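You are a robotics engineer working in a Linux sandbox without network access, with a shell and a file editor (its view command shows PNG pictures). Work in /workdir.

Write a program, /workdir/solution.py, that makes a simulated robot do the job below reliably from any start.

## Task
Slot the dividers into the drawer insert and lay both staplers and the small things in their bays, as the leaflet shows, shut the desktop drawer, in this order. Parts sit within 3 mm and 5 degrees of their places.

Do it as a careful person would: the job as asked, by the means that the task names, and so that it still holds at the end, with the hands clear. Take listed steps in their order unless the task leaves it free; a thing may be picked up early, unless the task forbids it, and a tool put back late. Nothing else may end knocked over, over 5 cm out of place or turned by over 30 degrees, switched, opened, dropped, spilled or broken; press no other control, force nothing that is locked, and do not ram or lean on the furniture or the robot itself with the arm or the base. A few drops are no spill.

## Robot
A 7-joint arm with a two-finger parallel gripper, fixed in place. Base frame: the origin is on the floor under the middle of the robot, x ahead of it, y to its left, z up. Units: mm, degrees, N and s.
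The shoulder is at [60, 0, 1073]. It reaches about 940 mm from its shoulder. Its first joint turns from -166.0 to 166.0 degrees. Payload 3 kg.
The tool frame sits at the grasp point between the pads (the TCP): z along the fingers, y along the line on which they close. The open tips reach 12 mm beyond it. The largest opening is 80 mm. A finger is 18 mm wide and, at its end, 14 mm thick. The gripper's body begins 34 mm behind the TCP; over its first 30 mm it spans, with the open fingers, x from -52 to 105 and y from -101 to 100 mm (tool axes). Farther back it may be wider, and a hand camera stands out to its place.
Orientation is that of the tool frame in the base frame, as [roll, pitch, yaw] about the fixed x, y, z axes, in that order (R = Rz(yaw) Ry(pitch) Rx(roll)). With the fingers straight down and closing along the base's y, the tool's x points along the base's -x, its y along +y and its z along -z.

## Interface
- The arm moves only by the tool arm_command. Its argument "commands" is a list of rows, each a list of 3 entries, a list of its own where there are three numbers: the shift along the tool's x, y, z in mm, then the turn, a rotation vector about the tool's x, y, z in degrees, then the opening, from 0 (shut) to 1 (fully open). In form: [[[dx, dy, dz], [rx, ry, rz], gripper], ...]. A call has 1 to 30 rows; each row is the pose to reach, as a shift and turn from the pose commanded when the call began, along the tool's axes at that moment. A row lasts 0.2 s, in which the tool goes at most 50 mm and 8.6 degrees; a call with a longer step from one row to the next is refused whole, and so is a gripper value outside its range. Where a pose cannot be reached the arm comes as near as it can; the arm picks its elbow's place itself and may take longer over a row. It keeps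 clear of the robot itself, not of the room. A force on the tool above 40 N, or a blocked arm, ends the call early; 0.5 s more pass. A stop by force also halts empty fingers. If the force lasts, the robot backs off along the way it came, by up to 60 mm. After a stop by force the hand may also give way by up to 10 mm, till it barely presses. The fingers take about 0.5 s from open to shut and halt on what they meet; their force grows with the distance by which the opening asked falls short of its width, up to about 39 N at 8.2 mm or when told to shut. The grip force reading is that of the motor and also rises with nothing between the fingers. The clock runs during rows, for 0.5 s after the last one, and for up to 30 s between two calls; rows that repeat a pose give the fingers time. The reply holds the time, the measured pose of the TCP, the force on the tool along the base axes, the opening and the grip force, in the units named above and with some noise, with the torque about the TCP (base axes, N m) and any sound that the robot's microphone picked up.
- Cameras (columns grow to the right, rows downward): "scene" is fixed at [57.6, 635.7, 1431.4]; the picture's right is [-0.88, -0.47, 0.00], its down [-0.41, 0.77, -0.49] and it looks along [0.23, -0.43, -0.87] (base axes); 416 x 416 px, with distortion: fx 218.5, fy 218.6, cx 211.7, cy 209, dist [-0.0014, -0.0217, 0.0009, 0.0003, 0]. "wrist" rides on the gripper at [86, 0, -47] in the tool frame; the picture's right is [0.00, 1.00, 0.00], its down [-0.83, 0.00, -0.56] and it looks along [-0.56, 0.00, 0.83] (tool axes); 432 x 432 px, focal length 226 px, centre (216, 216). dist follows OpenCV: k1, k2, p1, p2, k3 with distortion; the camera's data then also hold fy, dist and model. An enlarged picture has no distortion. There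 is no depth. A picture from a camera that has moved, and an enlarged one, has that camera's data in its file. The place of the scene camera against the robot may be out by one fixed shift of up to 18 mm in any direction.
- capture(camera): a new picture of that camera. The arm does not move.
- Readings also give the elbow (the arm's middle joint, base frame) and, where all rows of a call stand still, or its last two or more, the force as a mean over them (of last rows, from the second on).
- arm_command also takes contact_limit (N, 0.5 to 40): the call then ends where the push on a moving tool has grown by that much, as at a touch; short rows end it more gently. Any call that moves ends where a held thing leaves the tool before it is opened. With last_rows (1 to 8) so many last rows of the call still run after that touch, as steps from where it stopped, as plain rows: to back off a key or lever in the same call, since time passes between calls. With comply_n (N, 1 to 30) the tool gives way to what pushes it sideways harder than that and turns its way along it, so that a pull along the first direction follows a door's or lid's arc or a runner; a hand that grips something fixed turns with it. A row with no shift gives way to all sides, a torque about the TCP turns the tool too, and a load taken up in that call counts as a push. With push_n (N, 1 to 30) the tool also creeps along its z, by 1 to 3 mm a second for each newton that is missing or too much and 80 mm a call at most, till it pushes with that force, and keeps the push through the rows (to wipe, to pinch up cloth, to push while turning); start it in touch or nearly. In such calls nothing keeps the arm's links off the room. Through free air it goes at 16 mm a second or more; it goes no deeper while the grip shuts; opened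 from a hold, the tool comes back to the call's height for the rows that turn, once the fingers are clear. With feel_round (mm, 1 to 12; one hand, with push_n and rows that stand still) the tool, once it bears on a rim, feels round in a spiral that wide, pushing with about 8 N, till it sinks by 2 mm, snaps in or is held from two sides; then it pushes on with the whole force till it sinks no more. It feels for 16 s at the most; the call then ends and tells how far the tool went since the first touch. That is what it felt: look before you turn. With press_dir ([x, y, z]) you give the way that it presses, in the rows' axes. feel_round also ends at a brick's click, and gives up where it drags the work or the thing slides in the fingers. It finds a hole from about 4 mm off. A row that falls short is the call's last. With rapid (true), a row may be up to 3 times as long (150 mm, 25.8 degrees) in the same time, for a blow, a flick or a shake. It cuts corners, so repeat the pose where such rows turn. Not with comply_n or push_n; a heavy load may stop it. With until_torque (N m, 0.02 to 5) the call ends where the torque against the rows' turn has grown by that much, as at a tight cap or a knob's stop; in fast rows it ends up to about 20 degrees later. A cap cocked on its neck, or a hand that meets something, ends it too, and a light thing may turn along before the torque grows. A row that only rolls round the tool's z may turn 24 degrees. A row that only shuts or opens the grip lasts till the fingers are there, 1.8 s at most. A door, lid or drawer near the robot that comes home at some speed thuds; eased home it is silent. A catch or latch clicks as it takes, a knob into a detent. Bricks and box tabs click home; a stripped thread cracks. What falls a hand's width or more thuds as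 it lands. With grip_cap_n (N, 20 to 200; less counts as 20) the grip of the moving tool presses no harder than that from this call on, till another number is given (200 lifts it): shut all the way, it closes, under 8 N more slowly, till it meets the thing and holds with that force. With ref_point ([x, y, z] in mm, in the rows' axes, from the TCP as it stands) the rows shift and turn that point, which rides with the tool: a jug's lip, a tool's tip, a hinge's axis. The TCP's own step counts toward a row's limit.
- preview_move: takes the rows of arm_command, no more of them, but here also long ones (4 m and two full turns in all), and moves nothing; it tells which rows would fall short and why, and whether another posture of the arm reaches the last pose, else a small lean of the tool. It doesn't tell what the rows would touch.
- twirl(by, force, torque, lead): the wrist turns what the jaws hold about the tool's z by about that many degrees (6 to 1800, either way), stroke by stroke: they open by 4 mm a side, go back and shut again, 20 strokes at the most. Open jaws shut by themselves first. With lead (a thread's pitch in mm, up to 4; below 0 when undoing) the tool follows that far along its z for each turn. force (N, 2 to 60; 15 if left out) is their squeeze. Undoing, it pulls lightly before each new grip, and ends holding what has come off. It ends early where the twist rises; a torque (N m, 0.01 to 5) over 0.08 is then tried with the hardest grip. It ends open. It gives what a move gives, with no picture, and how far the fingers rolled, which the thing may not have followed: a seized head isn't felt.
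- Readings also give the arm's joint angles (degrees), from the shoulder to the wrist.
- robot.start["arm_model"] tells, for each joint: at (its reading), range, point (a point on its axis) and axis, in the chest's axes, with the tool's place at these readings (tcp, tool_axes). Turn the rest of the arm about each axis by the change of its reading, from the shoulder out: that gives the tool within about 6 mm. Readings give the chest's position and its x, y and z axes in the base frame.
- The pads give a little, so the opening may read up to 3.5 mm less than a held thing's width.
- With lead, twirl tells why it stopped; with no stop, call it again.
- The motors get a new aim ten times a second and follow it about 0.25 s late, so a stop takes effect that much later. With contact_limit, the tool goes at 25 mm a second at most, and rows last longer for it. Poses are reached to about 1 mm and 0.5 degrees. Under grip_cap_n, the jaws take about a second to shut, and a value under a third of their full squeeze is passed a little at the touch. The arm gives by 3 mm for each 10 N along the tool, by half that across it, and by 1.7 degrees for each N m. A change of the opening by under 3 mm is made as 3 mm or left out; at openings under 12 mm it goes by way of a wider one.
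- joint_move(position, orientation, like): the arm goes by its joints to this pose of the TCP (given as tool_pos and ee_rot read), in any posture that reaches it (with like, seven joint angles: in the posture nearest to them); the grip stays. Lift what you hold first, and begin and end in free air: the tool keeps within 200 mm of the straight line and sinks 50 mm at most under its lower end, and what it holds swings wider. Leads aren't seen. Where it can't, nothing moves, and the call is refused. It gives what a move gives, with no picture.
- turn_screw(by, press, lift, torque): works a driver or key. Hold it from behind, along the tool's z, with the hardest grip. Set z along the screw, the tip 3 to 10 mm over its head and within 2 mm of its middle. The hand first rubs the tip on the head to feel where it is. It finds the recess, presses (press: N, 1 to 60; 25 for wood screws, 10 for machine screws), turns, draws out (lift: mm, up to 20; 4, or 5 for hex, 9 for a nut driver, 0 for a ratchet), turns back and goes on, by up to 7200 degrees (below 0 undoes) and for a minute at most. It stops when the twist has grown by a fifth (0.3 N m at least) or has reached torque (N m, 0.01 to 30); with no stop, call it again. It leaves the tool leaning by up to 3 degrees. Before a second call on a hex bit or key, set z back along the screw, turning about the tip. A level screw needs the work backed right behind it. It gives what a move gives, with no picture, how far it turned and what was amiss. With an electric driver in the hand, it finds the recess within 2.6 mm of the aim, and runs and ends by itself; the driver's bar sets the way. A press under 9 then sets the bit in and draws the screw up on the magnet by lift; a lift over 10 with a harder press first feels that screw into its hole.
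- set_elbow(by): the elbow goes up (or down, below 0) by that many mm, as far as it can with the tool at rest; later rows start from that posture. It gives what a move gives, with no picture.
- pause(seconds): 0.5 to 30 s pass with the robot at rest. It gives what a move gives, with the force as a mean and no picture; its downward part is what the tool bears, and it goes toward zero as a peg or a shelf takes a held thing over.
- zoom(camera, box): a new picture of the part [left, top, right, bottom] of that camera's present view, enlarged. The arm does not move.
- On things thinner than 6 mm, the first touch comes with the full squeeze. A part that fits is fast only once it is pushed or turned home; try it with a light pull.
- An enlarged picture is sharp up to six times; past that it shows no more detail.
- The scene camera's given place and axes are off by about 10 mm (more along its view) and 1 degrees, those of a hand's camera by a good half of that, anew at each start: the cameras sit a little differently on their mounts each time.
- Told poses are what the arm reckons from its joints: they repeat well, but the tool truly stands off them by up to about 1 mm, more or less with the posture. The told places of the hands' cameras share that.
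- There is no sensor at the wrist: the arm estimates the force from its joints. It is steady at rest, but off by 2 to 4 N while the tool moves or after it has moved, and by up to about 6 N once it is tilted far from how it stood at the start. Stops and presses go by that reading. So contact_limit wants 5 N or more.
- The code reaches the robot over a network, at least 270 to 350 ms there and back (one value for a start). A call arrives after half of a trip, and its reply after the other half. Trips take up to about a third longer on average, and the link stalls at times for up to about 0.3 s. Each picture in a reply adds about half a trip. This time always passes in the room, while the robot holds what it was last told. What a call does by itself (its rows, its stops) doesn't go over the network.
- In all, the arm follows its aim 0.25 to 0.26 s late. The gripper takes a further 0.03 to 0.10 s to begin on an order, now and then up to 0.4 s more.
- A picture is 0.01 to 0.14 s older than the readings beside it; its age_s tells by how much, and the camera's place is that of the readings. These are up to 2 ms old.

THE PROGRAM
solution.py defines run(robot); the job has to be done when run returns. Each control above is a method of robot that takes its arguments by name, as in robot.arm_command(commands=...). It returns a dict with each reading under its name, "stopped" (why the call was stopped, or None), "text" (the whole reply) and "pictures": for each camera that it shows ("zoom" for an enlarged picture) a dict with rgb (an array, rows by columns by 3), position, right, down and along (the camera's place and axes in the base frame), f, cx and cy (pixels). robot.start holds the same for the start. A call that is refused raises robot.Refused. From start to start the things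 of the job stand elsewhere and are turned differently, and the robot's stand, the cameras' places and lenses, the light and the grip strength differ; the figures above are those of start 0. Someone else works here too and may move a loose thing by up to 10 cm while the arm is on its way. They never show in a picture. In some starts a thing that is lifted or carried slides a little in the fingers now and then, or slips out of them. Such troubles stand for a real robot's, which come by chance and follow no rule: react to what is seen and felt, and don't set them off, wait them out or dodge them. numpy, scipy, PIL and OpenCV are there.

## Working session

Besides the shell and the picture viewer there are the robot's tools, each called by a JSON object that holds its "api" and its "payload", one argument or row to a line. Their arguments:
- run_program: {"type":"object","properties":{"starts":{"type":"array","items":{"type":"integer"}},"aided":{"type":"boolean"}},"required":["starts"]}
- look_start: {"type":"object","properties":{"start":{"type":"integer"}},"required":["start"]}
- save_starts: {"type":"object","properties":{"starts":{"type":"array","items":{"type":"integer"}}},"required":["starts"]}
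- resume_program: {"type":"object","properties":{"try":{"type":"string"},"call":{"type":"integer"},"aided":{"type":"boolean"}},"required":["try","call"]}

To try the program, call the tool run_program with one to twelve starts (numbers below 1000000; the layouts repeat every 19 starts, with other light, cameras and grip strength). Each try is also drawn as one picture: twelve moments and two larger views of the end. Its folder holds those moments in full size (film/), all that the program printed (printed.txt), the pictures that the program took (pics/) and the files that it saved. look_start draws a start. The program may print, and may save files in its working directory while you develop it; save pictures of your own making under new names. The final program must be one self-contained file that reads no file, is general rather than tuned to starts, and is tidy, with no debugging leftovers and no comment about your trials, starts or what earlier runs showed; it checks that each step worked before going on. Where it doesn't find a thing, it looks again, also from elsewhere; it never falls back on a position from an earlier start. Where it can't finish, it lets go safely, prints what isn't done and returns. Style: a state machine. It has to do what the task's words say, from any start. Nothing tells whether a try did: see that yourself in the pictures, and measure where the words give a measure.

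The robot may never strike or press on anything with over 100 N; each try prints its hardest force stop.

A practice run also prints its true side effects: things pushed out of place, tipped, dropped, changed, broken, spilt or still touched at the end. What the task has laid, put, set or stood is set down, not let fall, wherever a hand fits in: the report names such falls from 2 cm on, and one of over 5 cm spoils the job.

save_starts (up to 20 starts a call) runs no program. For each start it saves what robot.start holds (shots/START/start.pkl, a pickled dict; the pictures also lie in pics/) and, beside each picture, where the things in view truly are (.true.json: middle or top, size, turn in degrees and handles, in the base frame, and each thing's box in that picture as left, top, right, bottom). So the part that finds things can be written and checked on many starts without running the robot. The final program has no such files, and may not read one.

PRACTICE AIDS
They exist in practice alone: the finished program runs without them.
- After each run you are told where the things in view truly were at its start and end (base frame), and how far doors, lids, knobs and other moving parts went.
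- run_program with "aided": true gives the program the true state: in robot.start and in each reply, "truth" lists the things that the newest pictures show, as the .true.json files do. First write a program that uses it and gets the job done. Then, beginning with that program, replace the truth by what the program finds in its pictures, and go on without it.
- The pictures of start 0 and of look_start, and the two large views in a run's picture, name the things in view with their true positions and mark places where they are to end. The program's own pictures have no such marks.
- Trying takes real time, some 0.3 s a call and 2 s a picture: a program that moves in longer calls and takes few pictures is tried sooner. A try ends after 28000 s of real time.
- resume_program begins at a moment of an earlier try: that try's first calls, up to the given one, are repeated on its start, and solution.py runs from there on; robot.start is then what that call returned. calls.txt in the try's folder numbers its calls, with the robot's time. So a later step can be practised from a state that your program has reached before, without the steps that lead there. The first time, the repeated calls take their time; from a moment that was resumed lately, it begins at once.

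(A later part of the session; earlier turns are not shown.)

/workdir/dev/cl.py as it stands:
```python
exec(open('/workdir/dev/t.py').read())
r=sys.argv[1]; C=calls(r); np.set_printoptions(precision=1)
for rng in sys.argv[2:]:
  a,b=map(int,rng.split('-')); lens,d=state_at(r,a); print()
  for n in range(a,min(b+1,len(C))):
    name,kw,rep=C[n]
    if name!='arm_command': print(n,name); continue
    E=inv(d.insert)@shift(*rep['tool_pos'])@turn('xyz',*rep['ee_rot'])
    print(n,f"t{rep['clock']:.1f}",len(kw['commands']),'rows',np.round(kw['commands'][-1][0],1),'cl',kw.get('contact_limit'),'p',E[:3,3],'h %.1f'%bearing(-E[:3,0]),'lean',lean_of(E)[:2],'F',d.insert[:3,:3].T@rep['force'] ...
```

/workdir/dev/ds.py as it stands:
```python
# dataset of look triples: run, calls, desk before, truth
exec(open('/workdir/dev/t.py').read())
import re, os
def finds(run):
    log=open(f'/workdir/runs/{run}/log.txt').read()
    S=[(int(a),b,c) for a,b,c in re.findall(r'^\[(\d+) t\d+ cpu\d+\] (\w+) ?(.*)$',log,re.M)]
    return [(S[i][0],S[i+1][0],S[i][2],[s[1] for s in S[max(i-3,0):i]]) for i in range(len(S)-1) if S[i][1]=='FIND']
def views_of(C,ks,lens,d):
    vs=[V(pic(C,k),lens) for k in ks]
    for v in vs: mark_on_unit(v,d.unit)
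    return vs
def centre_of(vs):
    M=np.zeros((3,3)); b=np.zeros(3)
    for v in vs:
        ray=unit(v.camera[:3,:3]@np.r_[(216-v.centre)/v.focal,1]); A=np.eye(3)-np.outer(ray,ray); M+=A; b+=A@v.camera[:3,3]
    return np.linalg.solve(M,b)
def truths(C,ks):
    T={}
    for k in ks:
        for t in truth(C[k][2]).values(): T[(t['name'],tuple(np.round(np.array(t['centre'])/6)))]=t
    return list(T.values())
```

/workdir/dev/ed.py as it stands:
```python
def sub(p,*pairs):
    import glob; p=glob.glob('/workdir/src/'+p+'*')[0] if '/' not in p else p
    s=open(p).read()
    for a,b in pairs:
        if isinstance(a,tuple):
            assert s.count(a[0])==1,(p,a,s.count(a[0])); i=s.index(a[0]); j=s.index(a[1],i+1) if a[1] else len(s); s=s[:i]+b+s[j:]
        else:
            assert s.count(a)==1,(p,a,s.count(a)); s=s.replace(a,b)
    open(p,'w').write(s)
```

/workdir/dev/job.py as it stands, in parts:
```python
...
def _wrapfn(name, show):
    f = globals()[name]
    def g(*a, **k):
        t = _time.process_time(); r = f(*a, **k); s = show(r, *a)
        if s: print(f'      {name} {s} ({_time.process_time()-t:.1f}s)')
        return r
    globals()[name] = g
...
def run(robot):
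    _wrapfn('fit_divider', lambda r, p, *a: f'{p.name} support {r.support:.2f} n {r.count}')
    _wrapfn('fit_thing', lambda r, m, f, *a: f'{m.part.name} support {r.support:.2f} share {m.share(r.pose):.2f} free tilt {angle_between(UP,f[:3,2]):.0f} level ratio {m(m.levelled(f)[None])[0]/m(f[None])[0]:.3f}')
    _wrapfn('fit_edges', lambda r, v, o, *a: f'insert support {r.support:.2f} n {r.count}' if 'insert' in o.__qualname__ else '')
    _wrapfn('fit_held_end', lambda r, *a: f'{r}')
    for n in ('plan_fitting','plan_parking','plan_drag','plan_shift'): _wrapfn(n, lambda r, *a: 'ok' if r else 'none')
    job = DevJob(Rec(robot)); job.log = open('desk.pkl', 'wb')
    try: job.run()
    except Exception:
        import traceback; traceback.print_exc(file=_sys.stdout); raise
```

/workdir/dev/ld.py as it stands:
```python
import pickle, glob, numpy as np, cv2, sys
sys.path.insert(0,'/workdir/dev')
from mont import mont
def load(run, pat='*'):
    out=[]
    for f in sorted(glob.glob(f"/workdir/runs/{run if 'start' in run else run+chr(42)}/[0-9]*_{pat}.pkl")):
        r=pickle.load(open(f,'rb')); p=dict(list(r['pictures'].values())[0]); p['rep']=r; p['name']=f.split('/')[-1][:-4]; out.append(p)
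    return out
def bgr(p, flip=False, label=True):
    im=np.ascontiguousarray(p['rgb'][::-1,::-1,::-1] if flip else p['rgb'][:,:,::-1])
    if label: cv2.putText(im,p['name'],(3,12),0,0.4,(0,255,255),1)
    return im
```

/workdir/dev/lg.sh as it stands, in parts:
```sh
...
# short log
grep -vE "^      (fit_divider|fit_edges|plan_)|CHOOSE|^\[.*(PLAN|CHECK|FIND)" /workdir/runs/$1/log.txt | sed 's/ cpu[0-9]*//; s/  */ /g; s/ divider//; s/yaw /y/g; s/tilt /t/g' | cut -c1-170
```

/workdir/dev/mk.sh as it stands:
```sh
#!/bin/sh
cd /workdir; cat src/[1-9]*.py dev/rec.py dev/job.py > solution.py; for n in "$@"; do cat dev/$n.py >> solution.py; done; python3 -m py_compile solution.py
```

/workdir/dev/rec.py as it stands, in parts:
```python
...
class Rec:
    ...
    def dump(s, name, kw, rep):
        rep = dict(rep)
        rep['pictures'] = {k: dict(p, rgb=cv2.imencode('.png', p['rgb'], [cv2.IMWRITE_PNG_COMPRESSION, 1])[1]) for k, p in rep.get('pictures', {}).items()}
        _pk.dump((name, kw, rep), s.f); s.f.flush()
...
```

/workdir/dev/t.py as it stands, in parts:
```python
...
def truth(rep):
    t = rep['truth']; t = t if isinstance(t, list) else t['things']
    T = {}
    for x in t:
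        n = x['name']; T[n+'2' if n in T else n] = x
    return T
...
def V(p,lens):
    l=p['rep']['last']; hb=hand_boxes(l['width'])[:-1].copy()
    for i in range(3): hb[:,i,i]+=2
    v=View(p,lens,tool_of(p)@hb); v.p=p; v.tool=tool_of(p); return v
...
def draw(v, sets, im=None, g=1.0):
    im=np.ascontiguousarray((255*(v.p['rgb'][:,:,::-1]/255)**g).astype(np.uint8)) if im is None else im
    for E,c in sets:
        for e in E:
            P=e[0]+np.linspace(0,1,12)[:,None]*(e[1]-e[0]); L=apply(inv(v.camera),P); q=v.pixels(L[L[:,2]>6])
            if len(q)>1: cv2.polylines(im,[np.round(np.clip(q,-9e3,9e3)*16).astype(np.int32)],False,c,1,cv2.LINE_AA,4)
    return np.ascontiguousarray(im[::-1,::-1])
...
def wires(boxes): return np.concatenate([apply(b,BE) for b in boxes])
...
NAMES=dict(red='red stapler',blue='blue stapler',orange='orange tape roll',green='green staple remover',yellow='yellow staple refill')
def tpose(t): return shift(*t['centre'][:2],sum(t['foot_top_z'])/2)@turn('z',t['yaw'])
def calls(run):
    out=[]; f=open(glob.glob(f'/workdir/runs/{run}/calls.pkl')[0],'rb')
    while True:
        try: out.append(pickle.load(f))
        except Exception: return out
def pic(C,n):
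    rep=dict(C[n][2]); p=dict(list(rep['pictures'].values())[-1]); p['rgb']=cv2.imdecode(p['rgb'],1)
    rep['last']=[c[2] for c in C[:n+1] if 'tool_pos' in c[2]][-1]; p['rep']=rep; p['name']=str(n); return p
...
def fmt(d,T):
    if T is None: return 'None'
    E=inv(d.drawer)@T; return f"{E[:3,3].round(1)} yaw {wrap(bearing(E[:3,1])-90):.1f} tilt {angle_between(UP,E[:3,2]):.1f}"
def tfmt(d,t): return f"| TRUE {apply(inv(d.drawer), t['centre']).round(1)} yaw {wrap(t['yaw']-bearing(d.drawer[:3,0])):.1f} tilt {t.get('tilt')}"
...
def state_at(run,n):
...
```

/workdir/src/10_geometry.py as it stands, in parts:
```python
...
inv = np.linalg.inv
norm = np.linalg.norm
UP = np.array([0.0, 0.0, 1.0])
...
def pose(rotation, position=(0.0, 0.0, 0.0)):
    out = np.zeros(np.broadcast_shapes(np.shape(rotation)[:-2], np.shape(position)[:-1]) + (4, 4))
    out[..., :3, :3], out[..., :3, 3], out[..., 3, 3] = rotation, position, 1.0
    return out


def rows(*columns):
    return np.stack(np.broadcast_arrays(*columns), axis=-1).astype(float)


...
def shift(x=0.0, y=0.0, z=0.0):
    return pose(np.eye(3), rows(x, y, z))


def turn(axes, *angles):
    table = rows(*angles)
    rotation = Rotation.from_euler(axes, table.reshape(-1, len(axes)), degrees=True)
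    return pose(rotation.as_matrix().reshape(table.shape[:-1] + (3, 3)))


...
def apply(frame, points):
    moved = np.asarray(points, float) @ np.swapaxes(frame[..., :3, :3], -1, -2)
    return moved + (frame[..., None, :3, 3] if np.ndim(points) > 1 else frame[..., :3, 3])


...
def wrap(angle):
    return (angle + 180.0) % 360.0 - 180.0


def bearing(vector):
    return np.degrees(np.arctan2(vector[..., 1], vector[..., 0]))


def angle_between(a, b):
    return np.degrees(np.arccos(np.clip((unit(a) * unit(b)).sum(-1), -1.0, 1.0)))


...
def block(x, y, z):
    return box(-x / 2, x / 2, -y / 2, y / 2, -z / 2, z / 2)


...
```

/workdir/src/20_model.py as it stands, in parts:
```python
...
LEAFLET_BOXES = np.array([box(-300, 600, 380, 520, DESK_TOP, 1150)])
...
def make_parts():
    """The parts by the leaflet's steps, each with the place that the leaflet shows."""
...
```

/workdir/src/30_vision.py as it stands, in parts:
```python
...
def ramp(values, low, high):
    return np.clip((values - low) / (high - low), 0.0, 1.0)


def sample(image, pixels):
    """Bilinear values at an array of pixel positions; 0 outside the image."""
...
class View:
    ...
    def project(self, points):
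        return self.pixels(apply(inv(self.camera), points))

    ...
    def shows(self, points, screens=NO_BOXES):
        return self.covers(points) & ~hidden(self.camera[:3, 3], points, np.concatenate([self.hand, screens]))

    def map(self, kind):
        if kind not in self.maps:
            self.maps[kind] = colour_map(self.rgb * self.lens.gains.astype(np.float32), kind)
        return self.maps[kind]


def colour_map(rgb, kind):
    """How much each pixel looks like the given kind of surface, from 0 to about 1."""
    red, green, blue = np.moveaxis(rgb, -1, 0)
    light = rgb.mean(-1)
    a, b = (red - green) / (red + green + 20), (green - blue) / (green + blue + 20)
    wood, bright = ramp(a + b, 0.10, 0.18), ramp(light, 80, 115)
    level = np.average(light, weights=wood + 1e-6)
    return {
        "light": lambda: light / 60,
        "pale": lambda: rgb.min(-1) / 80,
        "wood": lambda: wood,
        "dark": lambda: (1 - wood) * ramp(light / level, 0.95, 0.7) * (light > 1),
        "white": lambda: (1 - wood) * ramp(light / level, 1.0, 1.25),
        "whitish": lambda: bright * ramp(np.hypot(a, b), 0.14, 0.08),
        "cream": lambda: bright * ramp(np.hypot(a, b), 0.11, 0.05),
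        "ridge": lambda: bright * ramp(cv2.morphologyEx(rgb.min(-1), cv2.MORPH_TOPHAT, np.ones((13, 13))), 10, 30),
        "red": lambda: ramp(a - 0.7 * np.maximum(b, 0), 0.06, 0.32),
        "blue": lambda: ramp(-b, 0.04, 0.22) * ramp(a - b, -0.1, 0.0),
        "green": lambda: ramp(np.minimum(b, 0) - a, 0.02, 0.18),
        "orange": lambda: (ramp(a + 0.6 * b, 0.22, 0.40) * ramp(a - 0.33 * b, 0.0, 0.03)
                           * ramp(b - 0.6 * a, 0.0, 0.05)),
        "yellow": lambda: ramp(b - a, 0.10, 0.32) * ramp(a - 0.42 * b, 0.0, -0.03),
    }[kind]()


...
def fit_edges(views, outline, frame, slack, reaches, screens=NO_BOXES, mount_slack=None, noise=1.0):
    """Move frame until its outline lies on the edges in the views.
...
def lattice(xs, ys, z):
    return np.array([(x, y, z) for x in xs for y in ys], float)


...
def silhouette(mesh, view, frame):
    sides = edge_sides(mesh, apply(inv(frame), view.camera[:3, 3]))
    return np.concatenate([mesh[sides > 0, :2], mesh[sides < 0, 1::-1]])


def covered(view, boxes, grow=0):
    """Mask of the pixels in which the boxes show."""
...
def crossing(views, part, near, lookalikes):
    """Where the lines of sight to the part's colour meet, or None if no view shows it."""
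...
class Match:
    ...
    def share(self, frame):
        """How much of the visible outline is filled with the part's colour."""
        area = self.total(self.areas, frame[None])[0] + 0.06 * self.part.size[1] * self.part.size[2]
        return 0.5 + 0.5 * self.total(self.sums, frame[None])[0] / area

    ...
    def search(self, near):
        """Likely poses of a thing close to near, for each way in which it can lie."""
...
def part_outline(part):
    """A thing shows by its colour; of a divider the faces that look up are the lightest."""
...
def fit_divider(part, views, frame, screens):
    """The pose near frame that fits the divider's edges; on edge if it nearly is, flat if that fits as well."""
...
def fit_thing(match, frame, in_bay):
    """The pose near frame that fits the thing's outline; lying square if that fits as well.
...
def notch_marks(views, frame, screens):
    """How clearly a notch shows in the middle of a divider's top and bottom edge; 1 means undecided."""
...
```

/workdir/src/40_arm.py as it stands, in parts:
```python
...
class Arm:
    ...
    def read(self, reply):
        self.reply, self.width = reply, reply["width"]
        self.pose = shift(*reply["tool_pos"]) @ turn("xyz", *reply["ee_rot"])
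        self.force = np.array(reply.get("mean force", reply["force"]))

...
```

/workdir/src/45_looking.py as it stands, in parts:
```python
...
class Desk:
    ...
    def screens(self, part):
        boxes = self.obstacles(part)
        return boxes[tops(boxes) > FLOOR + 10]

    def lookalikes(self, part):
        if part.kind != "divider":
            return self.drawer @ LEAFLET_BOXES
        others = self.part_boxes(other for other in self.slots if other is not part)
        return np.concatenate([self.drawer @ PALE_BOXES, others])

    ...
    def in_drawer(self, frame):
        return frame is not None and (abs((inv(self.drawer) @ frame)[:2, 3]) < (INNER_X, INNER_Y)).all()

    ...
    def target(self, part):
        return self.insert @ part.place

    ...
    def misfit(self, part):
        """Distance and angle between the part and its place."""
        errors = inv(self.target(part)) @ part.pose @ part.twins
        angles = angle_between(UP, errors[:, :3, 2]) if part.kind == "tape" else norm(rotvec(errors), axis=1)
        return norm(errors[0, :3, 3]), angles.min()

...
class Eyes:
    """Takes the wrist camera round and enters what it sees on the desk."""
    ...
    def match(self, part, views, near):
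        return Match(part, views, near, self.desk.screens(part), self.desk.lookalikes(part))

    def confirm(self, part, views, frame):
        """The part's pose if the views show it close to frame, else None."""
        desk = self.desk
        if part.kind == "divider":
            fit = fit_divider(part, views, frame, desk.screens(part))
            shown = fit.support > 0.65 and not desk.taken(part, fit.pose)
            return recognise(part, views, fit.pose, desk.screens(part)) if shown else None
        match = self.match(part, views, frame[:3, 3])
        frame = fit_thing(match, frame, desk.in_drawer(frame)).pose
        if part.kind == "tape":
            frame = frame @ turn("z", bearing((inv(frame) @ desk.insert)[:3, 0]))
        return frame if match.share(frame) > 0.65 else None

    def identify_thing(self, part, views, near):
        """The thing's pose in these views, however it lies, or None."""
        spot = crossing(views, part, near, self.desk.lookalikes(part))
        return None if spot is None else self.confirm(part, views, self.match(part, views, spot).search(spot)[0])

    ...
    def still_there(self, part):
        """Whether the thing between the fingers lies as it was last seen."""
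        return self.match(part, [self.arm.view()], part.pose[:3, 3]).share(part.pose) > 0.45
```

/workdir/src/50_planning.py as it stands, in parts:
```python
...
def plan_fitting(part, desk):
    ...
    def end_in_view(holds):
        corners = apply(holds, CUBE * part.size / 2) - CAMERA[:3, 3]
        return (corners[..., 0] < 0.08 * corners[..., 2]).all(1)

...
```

```bash
cd /workdir && cat > tmp/col.py <<'E'
exec(open('/workdir/dev/ds.py').read())
runs=sorted(os.path.basename(r) for a in ('02',) for r in glob.glob(f'/workdir/runs/{a}*'))
P={p.name:p for p in make_parts()}; D={}
for run in runs:
    try: C=calls(run); lens,d=state_at(run,10**6)
    except Exception: continue
    for k,c in enumerate(C):
        if c[0]!='zoom' or 'truth' not in c[2]: continue
        T=truth(c[2]); v=None
        for n,t in T.items():
            if n in P and P[n].kind!='divider' and t.get('tilt',0)<5:
                v=v or V(pic(C,k),lens); F=tpose(t)@turn('z',0)
                if norm(v.project(F[:3,3])-216)>60: continue
                pts=apply(F,lattice(np.linspace(-.3,.3,6)*P[n].size[0],np.linspace(-.45,.45,14)*P[n].size[1],P[n].size[2]*(.3 if n!='yellow staple refill' and n!='orange tape roll' else .5)))
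                pts=pts[v.shows(pts)]
                px=v.project(pts); rgb=np.stack([sample(v.rgb[...,i],px) for i in range(3)],1)*lens.gains
                D.setdefault(P[n].colour,[]).append(rgb)
                pts=apply(d.drawer,lattice(np.linspace(170,500,12),(-190,190,-150,150),745)); pts=pts[v.shows(pts)]; px=v.project(pts)
                D.setdefault('wood',[]).append(np.stack([sample(v.rgb[...,i],px) for i in range(3)],1)*lens.gains)
pickle.dump(D,open('tmp/col.pkl','wb'))
E
python3 tmp/col.py; cat > tmp/q.py <<'E'
exec(open('/workdir/dev/ds.py').read())
D=pickle.load(open('tmp/col.pkl','rb'))
im=np.full((800,800,3),255,np.uint8); S=600
col=dict(red=(0,0,255),blue=(255,0,0),green=(0,160,0),orange=(0,128,255),yellow=(0,200,200),wood=(90,90,90))
for g in np.arange(-.6,.61,.1):
    p=int(400+g*S); cv2.line(im,(p,0),(p,800),(225,225,225) if abs(g)>.01 else (0,0,0)); cv2.line(im,(0,p),(800,p),(225,225,225) if abs(g)>.01 else (0,0,0))
for k,L in D.items():
    X=np.concatenate(L); r,g,b_=X.T; a,b=(r-g)/(r+g+20),(g-b_)/(g+b_+20); print(k,len(L))
    im[np.clip(400-b*S,0,799).astype(int),np.clip(400+a*S,0,799).astype(int)]=col[k]
A,B=np.meshgrid((np.arange(800)-400)/S,(400-np.arange(800))/S); G=np.full(A.shape,120.)
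rgb=np.stack([(G*(1+A)+20*A)/(1-A),G,(G*(1-B)-20*B)/(1+B)],-1).astype(np.float32)
for k in col:
    if k!='wood':
        cs,_=cv2.findContours((colour_map(rgb,k)>.5).astype(np.uint8),cv2.RETR_LIST,cv2.CHAIN_APPROX_SIMPLE); cv2.drawContours(im,cs,-1,col[k],1)
cv2.imwrite('tmp/m.png',im)
E
python3 tmp/q.py
```

```text
blue 279
wood 872
orange 166
green 208
red 99
yellow 120
```

View /workdir/tmp/m.png

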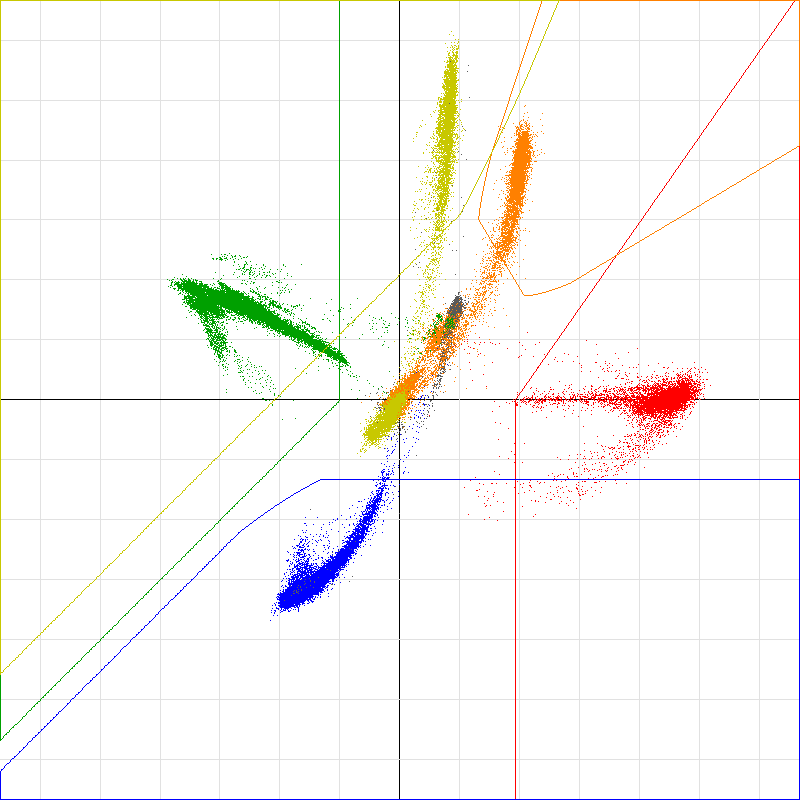

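```bash
cd /workdir && cat > tmp/e.py <<'E'
exec(open('dev/ed.py').read())
sub('30',('ramp(a - 0.42 * b, 0.0, -0.03),','ramp(a - 0.42 * b, 0.0, -0.03) * ramp(a, -0.07, -0.02),'),
('ramp(a - b, -0.1, 0.0),','ramp(a - b, -0.1, 0.0) * ramp(a, 0.15, 0.05),'))
E
python3 tmp/e.py; cat > tmp/tt.py <<'E'
exec(open('/workdir/dev/ds.py').read())
from multiprocessing import Pool
runs=sorted(os.path.basename(r) for a in sys.argv[2:] for r in glob.glob(f'/workdir/runs/{a}*'))
def triples(C):
    Z=[k for k,c in enumerate(C) if c[0]=='zoom' and C[k-1][0]=='arm_command' and (k+1>=len(C) or C[k+1][0]!='zoom')]
    return [Z[i:i+3] for i in range(len(Z)-2) if Z[i+2]-Z[i]<=6]
def job(run):
    C=calls(run); out=[]; last=0
    for ks in triples(C):
        if ks[0]<=last: continue
        lens,d=state_at(run,ks[0]); vs=[V(pic(C,k),lens) for k in ks]; c=centre_of(vs)
        if max(norm(v.project(c)-216) for v in vs)>12: continue
        last=ks[-1]; rad=216/vs[0].focal*apply(inv(vs[0].camera),c)[2]
        T=[t for t in truths(C,ks) if t['name'] in NAMES.values()]
        if not T: continue
        t=min(T,key=lambda t:norm(t['centre']-c)); p=[p for p in d.parts if p.name==t['name']][0]
        if norm(t['centre']-c)>45 or abs(rad-p.size[1]/2-45)>8 or sys.argv[1] not in('all',p.colour): continue
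        e=Eyes(None,d); F=e.identify_thing(p,vs,c)
        if F is None: out.append((run,ks[-1],p.colour,99,99,0,0,tfmt(d,t))); continue
        m=e.match(p,vs,F[:3,3]); sup=fit_edges(vs,part_outline(p),F,np.full(6,1e-3),(1.5,),m.screens).support
        tl=angle_between(UP,F[:3,2]); ye=0 if p.kind=='tape' or t['tilt']>45 else abs(wrap(bearing(F[:3,0])-t['yaw']))
        if p.kind=='tape': tl=min(tl,180-tl); t['tilt']=min(t['tilt'],180-t['tilt'])
        out.append((run,ks[-1],p.colour,norm(F[:3,3]-t['centre']),max(ye,abs(tl-t['tilt'])),m.share(F),sup,fmt(d,F)+tfmt(d,t)))
    return out
with Pool(2) as P: R=sum(P.map(job,runs),[])
for c in NAMES:
    X=np.array([r[3:7] for r in R if r[2]==c])
    if len(X): print(c,len(X),'err',np.percentile(X[:,0],[50,90]),'ang',np.percentile(X[:,1],[50,90]),'share',np.percentile(X[:,2],[0,5,50]),'sup',np.percentile(X[:,3],[0,5,50]))
for r in R:
    if r[3]>2.6 or r[4]>5 or r[5]<.7: print(r[0],r[1],r[2],np.array(r[3:7]),r[7])
E
time OMP_NUM_THREADS=1 python3 tmp/tt.py all 024 021
```

```text
red 33 err [0.8  1.68] ang [0.21 0.62] share [0.91 0.91 0.94] sup [0.59 0.62 0.69]
blue 54 err [0.9  1.88] ang [0.19 0.46] share [0.93 0.93 0.94] sup [0.39 0.48 0.74]
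orange 61 err [0.78 1.4 ] ang [0.   0.13] share [0.73 0.75 0.83] sup [0.78 0.79 0.92]
green 68 err [0.98 1.35] ang [0.33 0.77] share [0.86 0.87 0.93] sup [0.67 0.74 0.94]
yellow 43 err [0.76 1.65] ang [0.27 0.72] share [0.   0.78 0.85] sup [0.   0.58 0.64]
024_start45 408 yellow [99 99  0  0] | TRUE [ 412.6 -128.7  758. ] yaw 72.1 tilt 16
real	1m14.866s
user	2m24.507s
sys	0m0.589s
```

```bash
cd /workdir && cat > tmp/tv.py <<'E'
exec(open('/workdir/dev/ds.py').read())
R=[]
for a in sys.argv[1:]:
    run,n,col=a.split(':'); n=int(n); C=calls(run); ks=[k for k in range(n+1) if C[k][0]=='zoom'][-3:]
    lens,d=state_at(run,ks[0]); vs=[V(pic(C,k),lens) for k in ks]; c=centre_of(vs); p=[p for p in d.parts if p.colour==col][0]; e=Eyes(None,d)
    spot=crossing(vs,p,c,d.lookalikes(p)); m=e.match(p,vs,spot); Fs=m.search(spot)
    for F in Fs[:4]: print(fmt(d,F),m(F[None]).round(),round(m.share(F),2))
    f=fit_thing(m,Fs[0],d.in_drawer(Fs[0])); print('fit',fmt(d,f.pose),f.support,m.share(f.pose),[tfmt(d,t) for t in truths(C,ks) if t['name']==p.name])
    R.append(np.hstack([draw(v,[(apply(f.pose,silhouette(p.mesh,v,f.pose).reshape(-1,3)).reshape(-1,2,3),(255,0,255))]) for v in vs]))
    if len(sys.argv)==2: R.append(np.hstack([np.repeat((255*v.map(col)[::-1,::-1,None]).astype(np.uint8),3,2) for v in vs]))
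cv2.imwrite('tmp/m.png',cv2.resize(np.vstack(R),None,fx=.75,fy=.75,interpolation=cv2.INTER_AREA))
E
python3 tmp/tv.py 024_start45:408:yellow
```

```text
[ 412.9 -128.8  757.1] yaw 73.0 tilt 18.1 [532.] 0.64
[ 412.8 -128.7  756.9] yaw 72.9 tilt 18.3 [531.] 0.64
[ 387.9 -120.9  759.4] yaw -112.7 tilt 22.4 [224.] 0.56
[ 389.6 -117.1  760. ] yaw -126.3 tilt 37.7 [-34.] 0.49
fit [ 412.5 -129.   758.1] yaw 72.6 tilt 17.3 0.5604395604395604 0.6360548676309509 ['| TRUE [ 412.6 -128.7  758. ] yaw 72.1 tilt 16']
```

View /workdir/tmp/m.png

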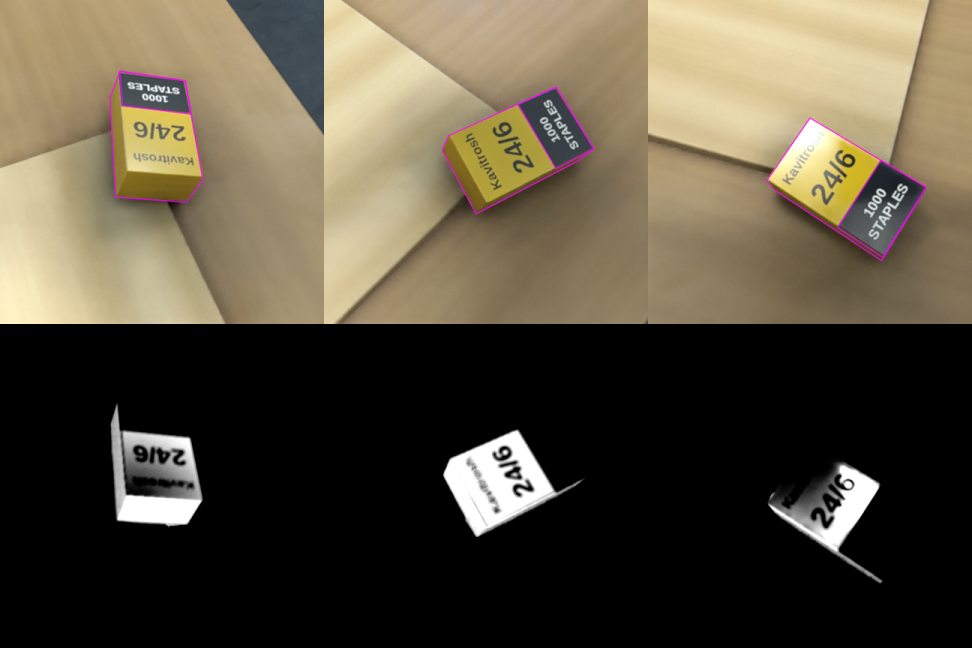

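```bash
cd /workdir && grep -A14 "no longer" runs/024_start38/log.txt | grep -E "seen|FIND" | cut -c1-170;  grep -B8 "no longer" runs/024_start38/log.txt | grep -E "seen|TAKE" | cut -c1-170; cat > tmp/q.py <<'E'
exec(open('/workdir/dev/ds.py').read())
runs=sorted(os.path.basename(r) for a in ('024','021') for r in glob.glob(f'/workdir/runs/{a}*'))
for run in runs:
    C=calls(run); lens,d=state_at(run,10**6); M=[]
    for k,c in enumerate(C):
        if c[0] in('zoom','capture') and 'truth' in c[2] and 'scene' not in c[2]['pictures'] and k%3==0:
            v=V(pic(C,k),lens); r,g,b_=np.moveaxis(v.rgb*lens.gains,-1,0); a,b=(r-g)/(r+g+20),(g-b_)/(g+b_+20)
            T=truth(c[2]); B=np.array([shift(*t['centre'])@block(90,90,60) for n,t in T.items() if n in list(NAMES.values())[2:]]+[d.drawer@LEAFLET_BOXES[0]])
            m=~covered(v,B,3)&(a>-.04)
            if m.sum()>999: M.append(np.percentile((b-a)[m],99.5))
    print(run[4:],np.max(M).round(3),end='; ')
E
python3 tmp/q.py
```

```text
TAKE (yellow staple refill): it no longer lies where it was seen
   seen [438.4 -86.5 757.7] yaw 105.9 tilt 10.1 | TRUE [439.2 -86.4 758. ] yaw 105.1 tilt 11 [740.0, 775.0] misfit [406.8 105.8]
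[341 t715 cpu46] TAKE yellow staple refill
TAKE (yellow staple refill): it no longer lies where it was seen
start19 0.09; start22 0.088; start23 0.08; start24 0.088; start25 0.113; start27 0.095; start36 0.127; start37 0.106; start38 0.11; start39 0.079; start40 0.093; start41 0.1; start42 0.094; start43 0.087; start44 0.092; start45 0.088; start46 0.093; start47 0.092; 
```

```bash
cd /workdir && cat > tmp/e.py <<'E'
exec(open('dev/ed.py').read())
sub('30',('ramp(b - a, 0.10, 0.32)','ramp(b - a, 0.10, 0.24)'))
sub('45',('match.share(frame) > 0.65','match.share(frame) > 0.55'))
sub('dev/job.py',('''    _wrapfn('fit_edges', lambda r, v, o, *a: f'insert support {r.support:.2f} n {r.count}' if 'insert' in o.__qualname__ else '')
''',''))
E
python3 tmp/e.py; grep -v fit_edges runs/024_start38/log.txt | grep -A8 "no longer" | grep -E "seen" | cut -c1-170; OMP_NUM_THREADS=1 python3 tmp/tt.py yellow 024 021; cat > tmp/st.py <<'E'
exec(open('/workdir/dev/ds.py').read())
runs=sorted(os.path.basename(r) for a in sys.argv[1:] for r in glob.glob(f'/workdir/runs/{a}*')); D={}
for run in runs:
    log=open(f'/workdir/runs/{run}/log.txt').read(); C=calls(run)
    S=[(int(a),b,c) for a,b,c in re.findall(r'^\[(\d+) t\d+ cpu\d+\] (\w+) ?(.*)$',log,re.M)]
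    for i in range(len(S)-1):
        ks=[k for k in range(S[i][0]+1,S[i+1][0]+1) if C[k][0]=='capture']
        if S[i][1]=='TAKE' and ks:
            lens,d=state_at(run,S[i][0]); p=[p for p in d.parts if p.name==S[i][2]][0]
            D.setdefault(p.colour,[]).append((round(Eyes(None,d).match(p,[V(pic(C,ks[0]),lens)],p.pose[:3,3]).share(p.pose),2),run[1:3]+run[9:],ks[0]))
for k,v in D.items(): print(k,[(float(a),b,c) for a,b,c in sorted(v)[:4]])
E
python3 tmp/st.py 024 021; cat tmp/he.py
```

```text
TAKE (yellow staple refill): it no longer lies where it was seen
   seen [438.5 -86.3 758. ] yaw 105.7 tilt 9.7 | TRUE [439.2 -86.4 758. ] yaw 105.1 tilt 11 [740.0, 775.0] misfit [406.8 105.7]
yellow 43 err [0.77 1.27] ang [0.25 0.63] share [0.74 0.83 0.9 ] sup [0.56 0.58 0.65]
red [(0.81, '2440', 237), (0.81, '2442', 234), (0.82, '2445', 270), (0.82, '2446', 553)]
blue [(0.85, '2440', 266), (0.86, '2445', 299), (0.86, '2445', 318), (0.87, '2123', 260)]
orange [(0.53, '2122', 280), (0.6, '2436', 338), (0.62, '2127', 359), (0.65, '2443', 306)]
green [(0.59, '2125', 335), (0.7, '2444', 447), (0.82, '2442', 363), (0.86, '2123', 339)]
yellow [(0.54, '2438', 348), (0.55, '2439', 637), (0.57, '2127', 444), (0.6, '2437', 350)]
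exec(open('/workdir/dev/t.py').read())
for r in sys.argv[1:]:
    C=calls(r); lens,d=state_at(r,30)
    z=[n for n,c in enumerate(C) if c[0]=='zoom' and 2<pic(C,n)['rep']['last']['width']<5]
    for n in z[:12]:
        p=pic(C,n); v=V(p,lens); tool=v.tool
        t=max([t for t in truth(p['rep']).values() if 'divider' in t['name']],key=lambda t:t['centre'][2])
        if t['centre'][2]<820: print(r,n,'not in view'); continue
        L=142 if 'short' in t['name'] else 185
        c=np.array(t['centre'],float); c-=tool[:3,1]*((c-tool[:3,3])@tool[:3,1])
        F=shift(*c)@turn('z',bearing(tool[:3,0])-90)
        res=[fit_held_end(v,F@shift(y=-o),L/2) for o in (0,-8,8)]
        print(r,n,t['name'],[None if x is None else round(float(x-o),1) for x,o in zip(res,(0,-8,8))],'cam',apply(inv(F),v.camera[:3,3]).round())
```

```bash
cd /workdir && sed -i 's/share(part.pose) > 0.45/share(part.pose) > 0.4/' src/45_looking.py; grep -h "fit_held_end" runs/024_start{39,44,46}/log.txt | awk '{printf "%s ", substr($2,1,5)}'; echo; python3 tmp/he.py 024_start39 024_start44 024_start46
```

```text
1.399 None None None None None None None None None 0.999 None None None None None None 1.599 0.399 None None None 1.899 None None 0.599 None None None 0.599 0.399 None None None None None None None None None 0.399 0.699 None None None 2.899 None None None None 1.499 -0.10 
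024_start39 40 plain divider [-0.4, -0.4, -0.4] cam [ 1. 79. 58.]
024_start39 81 plain divider [None, None, None] cam [ 1. 78. 59.]
024_start39 84 plain divider [None, None, None] cam [ 1. 72. 66.]
024_start39 85 plain divider [None, None, None] cam [ 1. 72. 66.]
024_start39 92 plain divider [None, None, None] cam [ 1. 78. 59.]
024_start39 95 plain divider [None, None, None] cam [ 1. 72. 66.]
024_start39 96 plain divider [None, None, None] cam [ 1. 72. 66.]
024_start39 103 plain divider [None, None, None] cam [ 1. 78. 59.]
024_start39 136 plain divider [None, None, None] cam [ 1. 78. 58.]
024_start39 139 plain divider [None, None, None] cam [ 1. 73. 65.]
024_start39 140 plain divider [None, None, None] cam [ 1. 73. 65.]
024_start39 147 plain divider [None, None, None] cam [ 1. 78. 58.]
024_start44 40 plain divider [None, None, None] cam [-4. 73. 69.]
024_start44 43 plain divider [None, None, None] cam [-5. 68. 74.]
024_start44 44 plain divider [None, None, None] cam [-5. 68. 74.]
024_start44 51 plain divider [None, None, None] cam [-4. 74. 68.]
024_start44 54 plain divider [None, None, None] cam [-5. 68. 75.]
024_start44 55 plain divider [None, None, None] cam [-5. 68. 75.]
024_start44 62 plain divider [None, None, None] cam [-4. 74. 70.]
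024_start44 95 plain divider [-0.5, -0.5, -0.5] cam [-4. 75. 69.]
024_start44 136 plain divider [None, None, None] cam [-4. 74. 70.]
024_start44 139 plain divider [None, None, None] cam [-4. 68. 75.]
024_start44 140 plain divider [None, None, None] cam [-4. 68. 75.]
024_start44 147 plain divider [None, -0.8, None] cam [-4. 74. 69.]
024_start46 40 plain divider [None, None, None] cam [ 6. 74. 66.]
024_start46 43 plain divider [None, None, None] cam [ 6. 69. 73.]
024_start46 44 plain divider [None, None, None] cam [ 6. 69. 73.]
024_start46 51 plain divider [None, None, None] cam [ 6. 75. 67.]
024_start46 54 plain divider [None, None, None] cam [ 6. 68. 72.]
024_start46 55 plain divider [None, None, None] cam [ 6. 68. 72.]
024_start46 62 plain divider [None, None, None] cam [ 6. 74. 66.]
024_start46 96 plain divider [None, None, None] cam [ 6. 74. 66.]
024_start46 99 plain divider [None, None, None] cam [ 6. 69. 71.]
024_start46 100 plain divider [None, None, None] cam [ 6. 69. 71.]
024_start46 107 plain divider [None, None, None] cam [ 6. 74. 65.]
024_start46 110 plain divider [None, None, None] cam [ 6. 69. 71.]
```

```bash
cd /workdir && cat > tmp/hv.py <<'E'
exec(open('/workdir/dev/t.py').read())
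R=[]
for a in sys.argv[1:]:
    r,n=a.split(':'); n=int(n); C=calls(r); lens,d=state_at(r,30)
    p=pic(C,n); v=V(p,lens); tool=v.tool
    t=max([t for t in truth(p['rep']).values() if 'divider' in t['name']],key=lambda t:t['centre'][2])
    L=142 if 'short' in t['name'] else 185
    c=np.array(t['centre'],float); c-=tool[:3,1]*((c-tool[:3,3])@tool[:3,1])
    F=shift(*c)@turn('z',bearing(tool[:3,0])-90)
    al=L/2+np.arange(-6,6,1.); print(a,sample(v.map('pale'),v.project(apply(F,rows(0,al,18)))).round(2))
    R.append(cv2.resize(draw(v,[(wires([F@block(4,L,36)]),(0,0,255))][:0]),(288,288),interpolation=cv2.INTER_AREA))
cv2.imwrite('tmp/m.png',np.hstack(R))
E
python3 tmp/hv.py 024_start39:40 024_start39:81 024_start44:40 024_start46:40
```

```text
024_start39:40 [2.15 2.19 2.25 2.32 2.38 2.4  1.72 0.   0.   0.   0.   0.  ]
024_start39:81 [2.04 2.1  2.18 2.23 2.28 2.32 1.37 0.   0.   0.   0.   0.  ]
024_start44:40 [3.17 3.26 3.31 3.4  3.41 3.41 0.   0.   0.   0.   0.   0.  ]
024_start46:40 [3.02 3.02 3.   3.   3.02 0.   0.   0.   0.   0.   0.   0.  ]
```

View /workdir/tmp/m.png

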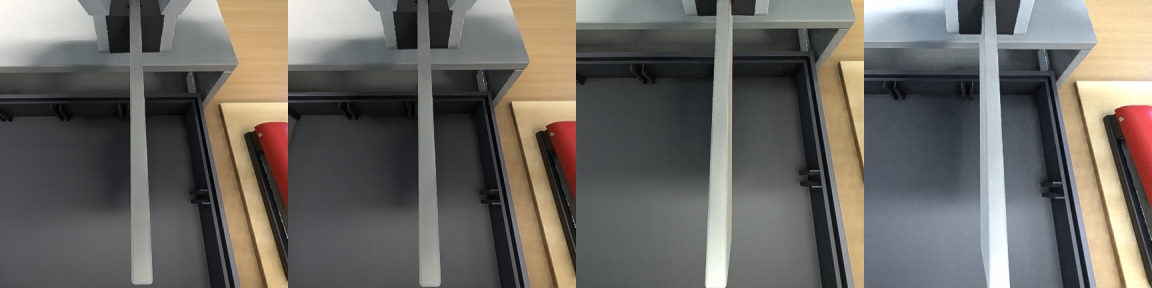

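```bash
cd /workdir && sed -i 's/(corners\[..., 0\] < 0.08 \* corners\[..., 2\]).all(1)/(corners[..., 0] < 0.08 * corners[..., 2] - 10).all(1)/' src/50_planning.py && grep -n "0.08 \* corners" src/50_planning.py; awk '/^\[9[0-9] /{f=1} /FIND red/{f=0} f' runs/024_start44/log.txt | grep -vE "fit_edges|CHOOSE|   insert|CHECK|fit_div|fit_held|hold|SQUARE|plan_|RECOVER|PLAN" | sed 's/ cpu[0-9]*//; s/  */ /g' | cut -c1-150; grep -E "^\[" runs/024_start44/log.txt | tail -32 | sed 's/ cpu[0-9]*//' | tr '\n' ';'
```

```text
130:        return (corners[..., 0] < 0.08 * corners[..., 2] - 10).all(1)
[91 t190] SLOT first plain divider
 let go at [-71.9 1. 780.9] F [-1.1 -0.6 5.1] w 4.0
[110 t221] FIND first plain divider
 seen [-71.6 0.2 780.8] yaw -0.0 tilt 0.0 | TRUE [-71.3 0.4 781. ] yaw 0.0 tilt 0 [763.0, 799.0] misfit [0.8 0. ]
[116 t234] FIND second plain divider
 seen [-254.5 -8.5 766. ] yaw -5.2 tilt 0.2 | TRUE [-254.5 -8.9 766. ] yaw -5.0 tilt 0 [748.0, 784.0] misfit [253.2 5.1]
 carry final True tcp in part [-0. -4.2 10.1] depth 20.0 open 20.0 w 4.0 lean 10 -> 10 spin 115 -> -39 drop 0
[122 t246] TAKE second plain divider
[132 t272] SLOT second plain divider
SLOT (second plain divider): the divider's end does not show where it should
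[143 t296] SLOT second plain divider
SLOT (second plain divider): the divider's end does not show where it should
[154 t320] SLOT second plain divider
 let go at [ -2.9 0.2 780.8] F [-0.8 -0.7 4.4] w 4.0
[173 t351] FIND second plain divider
 seen [ -2.4 -1.2 780.8] yaw -0.0 tilt 0.0 | TRUE [ -2. -1. 781.] yaw -180.0 tilt 0 [763.0, 799.0] misfit [0.7 0.1]
[179 t364] FIND notched divider
 seen [-218.7 -11.9 766.5] yaw -5.2 tilt 0.0 | TRUE [-219.1 -11.7 766. ] yaw -5.0 tilt 0 [748.0, 784.0] misfit [289.4 5.2]
 carry final True tcp in part [ 0. -4.2 10.1] depth 20.0 open 20.0 w 4.0 lean 10 -> 10 spin 118 -> -32 drop 0
[185 t376] TAKE notched divider
[195 t402] SLOT notched divider
SLOT (notched divider): the divider's end does not show where it should
[206 t426] SLOT notched divider
SLOT (notched divider): the divider's end does not show where it should
[217 t450] SLOT notched divider
SLOT (notched divider): the divider's end does not show where it should
[230 t478] FIND notched divider
 seen [ -3.8 139. 862.4] yaw 89.8 tilt 0.7 | TRUE [ -3.5 139. 862. ] yaw -90.0 tilt 0 [844.0, 880.0] misfit [178.5 89.8]
 carry final True tcp in part [-0. -4.2 10.1] depth 20.0 open 20.0 w 4.0 lean 9 -> 10 spin 51 -> -32 drop 0
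[242 t504] TAKE notched divider
[249 t521] SLOT notched divider
 let go at [ 70.4 -0.1 781.9] F [-1.7 -0.4 5.7] w 4.0
[268 t551] FIND notched divider
 seen [ 70.5 -0.8 781.1] yaw -0.0 tilt 0.0 | TRUE [ 70.1 -1. 781. ] yaw -180.0 tilt 0 [763.0, 799.0] misfit [0.9 0.1]
[274 t564] FIND short divider
 seen [-290.2 -3.9 766.3] yaw -5.2 tilt 0.0 | TRUE [-289.8 -3.2 766. ] yaw -5.0 tilt 0 [748.0, 784.0] misfit [362. 84.8]
 carry final True tcp in part [-0. -0. 20.] depth 10.0 open 20.0 w 4.0 lean 0 -> 0 spin -68 -> -122 drop 12
[280 t576] TAKE short divider
[290 t603] SLOT short divider
 let go at [ 71.4 -0. 793.5] F [-1. -0.3 0.8] w 3.7
[307 t630] FIND short divider
 seen [ 72. -2. 781.5] yaw -89.9 tilt 0.2 | TRUE [ 72.2 -1.7 781. ] yaw -90.0 tilt 0 [763.0, 799.0] misfit [0.8 0.2]
 fit_thing yellow staple refill support 0.61 share 0.91 free tilt 1 level ratio 0.998 (0.0s)
 fit_thing green staple remover support 0.96 share 0.94 free tilt 13 level ratio 0.927 (0.0s)
 fit_thing orange tape roll support 1.00 share 0.96 free tilt 0 level ratio 0.999 (0.1s)
 fit_thing blue stapler support 0.84 share 0.93 free tilt 2 level ratio 0.998 (0.0s)
[425 t882] CHECK orange tape roll;[429 t887] FIND orange tape roll;[435 t901] CHOOSE orange tape roll;[435 t901] FIND green staple remover;[441 t914] PLAN green staple remover;[441 t914] TAKE green staple remover;[448 t929] LAY green staple remover;[454 t946] CHECK green staple remover;[458 t950] FIND green staple remover;[464 t964] CHOOSE green staple remover;[464 t964] FIND yellow staple refill;[470 t977] PLAN yellow staple refill;[470 t977] TAKE yellow staple refill;[477 t993] LAY yellow staple refill;[484 t1013] CHECK yellow staple refill;[489 t1022] FIND yellow staple refill;[495 t1036] CHOOSE yellow staple refill;[495 t1036] REVIEW ;[573 t1213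] CHOOSE ;[573 t1213] FIND second plain divider;[634 t1357] CHOOSE second plain divider;[634 t1357] REVIEW ;[724 t1554] CHOOSE ;[724 t1554] FIND second plain divider;[804 t1736] CHOOSE second plain divider;[804 t1736] FIND second plain divider;[879 t1909] CHOOSE second plain divider;[879 t1909] FIND second plain divider;[885 t1921] CHOOSE second plain divider;[885 t1921] REVIEW ;[894 t1939] SHUT ;[903 t1967] LEAVE ;
```

```bash
cd /workdir && cat > tmp/rv.py <<'E'
exec(open('/workdir/dev/ds.py').read())
runs=sorted(os.path.basename(r) for a in sys.argv[1:] for r in glob.glob(f'/workdir/runs/{a}*'))
for run in runs:
    log=open(f'/workdir/runs/{run}/log.txt').read(); C=calls(run)
    S=[(int(a),b,c) for a,b,c in re.findall(r'^\[(\d+) t\d+ cpu\d+\] (\w+) ?(.*)$',log,re.M)]
    for i in range(len(S)-1):
        if S[i][1]!='REVIEW': continue
        ks=[k for k in range(S[i][0]+1,S[i+1][0]+1) if C[k][0]=='zoom'][2:5]
        lens,d=state_at(run,S[i][0]); vs=views_of(C,ks,lens,d); e=Eyes(None,d); out=[]
        for p in d.parts:
            F=e.confirm(p,vs,d.target(p)); s=''
            if p.kind=='divider':
                f=fit_divider(p,vs,d.target(p),d.screens(p)); s='(%.2f %s)'%(f.support,np.round(notch_marks(vs,f.pose,d.screens(p)),1)); p.pose=f.pose
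            elif F is not None: p.pose=F
            out.append(('X' if F is None else '')+'%.1f'%d.misfit(p)[0]+(s if F is None else ''))
        print(run,ks[-1],S[i+1][0]-S[i][0],' '.join(out))
E
python3 tmp/rv.py 024 021
```

```text
021_start22 392 21 0.4 0.1 0.4 0.7 1.0 1.1 0.1 0.2 1.4
021_start23 398 15 0.4 0.6 0.7 4.4 1.8 1.4 1.0 0.7 1.8
021_start25 390 9 0.3 0.5 0.6 1.0 0.8 1.1 0.2 0.6 0.6
021_start27 472 15 0.5 0.7 0.8 0.1 0.7 0.8 1.1 1.6 1.1
024_start36 423 9 0.6 0.7 1.2 0.9 1.7 0.9 0.5 1.0 1.3
024_start37 376 86 0.5 X1.1(0.99 [2.  0.6]) 1.2 1.6 2.0 3.2 0.5 1.9 0.8
024_start37 495 15 0.4 0.6 0.8 0.8 1.7 1.7 1.1 2.5 0.4
024_start38 394 15 0.6 0.7 0.7 4.3 0.4 1.8 0.7 0.5 1.7
024_start39 665 21 0.4 0.6 0.5 4.8 1.4 2.0 0.7 0.5 1.1
024_start40 400 9 0.8 0.7 0.8 0.9 1.7 0.1 0.2 0.6 0.6
024_start41 378 9 0.5 0.5 0.5 0.5 0.8 0.8 0.9 0.5 0.7
024_start42 422 15 0.4 0.4 1.1 4.4 1.2 1.7 1.0 1.4 1.9
024_start43 410 21 0.3 0.5 0.9 4.6 0.9 1.4 0.4 1.7 1.9
024_start44 504 78 0.4 X0.8(1.00 [1.9 0. ]) 0.7 0.6 1.3 1.3 0.7 0.4 1.1
024_start44 643 90 0.4 X0.8(1.00 [2.1 0. ]) 0.8 0.7 1.3 1.2 0.7 0.4 1.2
024_start44 894 9 0.5 0.6 0.6 0.8 1.0 0.7 0.9 1.0 0.9
024_start47 461 95 0.7 X0.6(1.00 [2.1 1. ]) 0.9 4.7 1.8 0.8 0.4 0.5 1.1
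024_start47 562 15 1.0 0.7 0.9 4.5 1.8 1.5 0.2 0.8 0.9
```

```bash
cd /workdir && grep -B3 thud runs/024_start*/log.txt | grep -E "thud|SHUT" | cut -c1-140; for r in 37:505-512 41:382-388 42:432-438 43:426-432; do python3 dev/cl.py 024_start${r%:*} ${r#*:} | grep -E "cl (6|28|18)" | cut -c1-150; echo; done
```

```text
runs/024_start37/log.txt-[501 t1054 cpu78] SHUT 
runs/024_start37/log.txt:  >> 509 heard: thud
runs/024_start42/log.txt-[428 t908 cpu52] SHUT 
runs/024_start42/log.txt:  >> 436 heard: thud
runs/024_start43/log.txt-[422 t888 cpu71] SHUT 
runs/024_start43/log.txt:  >> 430 heard: thud
runs/024_start47/log.txt:  >> 156 heard: thud
505 t1063.0 19 rows [-74.8   0.    0. ] cl 6 p [  -0.8 -127.7  830.2] h 89.9 lean [0.  0.1] F [0.5 0.6 0.9] w 0.0 stopped in row 6: the force on the t
506 t1067.6 19 rows [-94.7   0.    0. ] cl 28 p [ -1.5 -37.  830.4] h 90.2 lean [-0.   0.1] F [  0.7 -11.9   4.4] w 0.0 
507 t1072.0 18 rows [-89.7   0.    0. ] cl 28 p [ -2.   53.7 830.2] h 90.2 lean [0.1 0.1] F [ -1.6 -10.5   3.9] w 0.0 
508 t1075.9 15 rows [-11.8   0.    0. ] cl 18 p [ -1.9  64.7 830.4] h 90.2 lean [0.1 0.1] F [ -0.9 -12.4   5.1] w 0.0 
509 t1079.7 15 rows [-10.2   0.    0. ] cl 18 p [ -1.9  72.5 830.4] h 90.4 lean [0.1 0.1] F [ -1.2 -20.6   6.9] w 0.0 

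382 t788.8 19 rows [-74.8  -0.    0. ] cl 6 p [  -1.  -125.8  829.4] h 89.8 lean [-0.  -0.2] F [-1.6  0.4  0.2] w 0.0 stopped in row 6: the force on t
383 t793.5 19 rows [-94.3  -0.    0. ] cl 28 p [ -0.2 -33.9 829.9] h 89.8 lean [-0.1 -0.3] F [ 0.7 -8.4  2.1] w 0.0 
384 t798.0 18 rows [-89.4  -0.    0. ] cl 28 p [  0.2  56.  829.9] h 89.8 lean [-0.1 -0.3] F [ 1.9 -9.1  1.5] w 0.0 
385 t801.8 15 rows [-11.8  -0.    0. ] cl 18 p [  0.2  67.1 830. ] h 89.8 lean [-0.  -0.3] F [ 0.  -8.8  2.8] w 0.0 
386 t805.7 15 rows [-10.2  -0.    0. ] cl 18 p [  0.3  74.2 829.9] h 89.8 lean [-0.  -0.3] F [ -0.8 -19.8   5. ] w 0.0 

432 t917.5 19 rows [-74.8   0.    0. ] cl 6 p [   1.9 -125.6  829.5] h 90.3 lean [ 0.1 -0.2] F [-1.6  0.1  1.4] w 0.0 stopped in row 7: the force on t
433 t922.2 19 rows [-94.2   0.    0. ] cl 28 p [  1.3 -32.7 830. ] h 90.6 lean [ 0.  -0.2] F [-1.3 -4.3  0. ] w 0.0 
434 t926.7 18 rows [-89.3   0.    0. ] cl 28 p [  0.2  56.7 829.9] h 90.5 lean [ 0.  -0.2] F [-0.1 -4.2  0.7] w 0.0 
435 t930.6 15 rows [-11.8   0.    0. ] cl 18 p [  0.2  68.8 829.7] h 90.5 lean [ 0.1 -0.2] F [-1.7 -6.   2.1] w 0.0 
436 t934.3 15 rows [-10.2   0.    0. ] cl 18 p [  0.3  74.3 829.5] h 90.6 lean [ 0.1 -0.3] F [-0.4 -4.9  0.5] w 0.0 stopped in row 14: the force on th

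426 t897.7 19 rows [-74.8  -0.    0. ] cl 6 p [   1.5 -126.7  830. ] h 90.1 lean [0.1 0.2] F [1.8 0.4 1.4] w 0.0 stopped in row 7: the force on the to
427 t902.3 19 rows [-94.2  -0.    0. ] cl 28 p [  1.2 -36.3 829.7] h 90.1 lean [0.1 0.2] F [  0.8 -11.5   5.2] w 0.0 
428 t906.7 18 rows [-89.2  -0.    0. ] cl 28 p [  0.8  53.4 829.7] h 90.1 lean [0.2 0.2] F [  1.4 -11.9   4.9] w 0.0 
429 t910.6 15 rows [-11.8  -0.    0. ] cl 18 p [  1.1  65.3 829.9] h 90.1 lean [0.2 0.2] F [  1.3 -11.3   3.6] w 0.0 
430 t914.4 15 rows [-10.2  -0.    0. ] cl 18 p [  0.8  73.2 829.8] h 90.1 lean [0.2 0.2] F [  1.9 -19.1   5.6] w 0.0 
```

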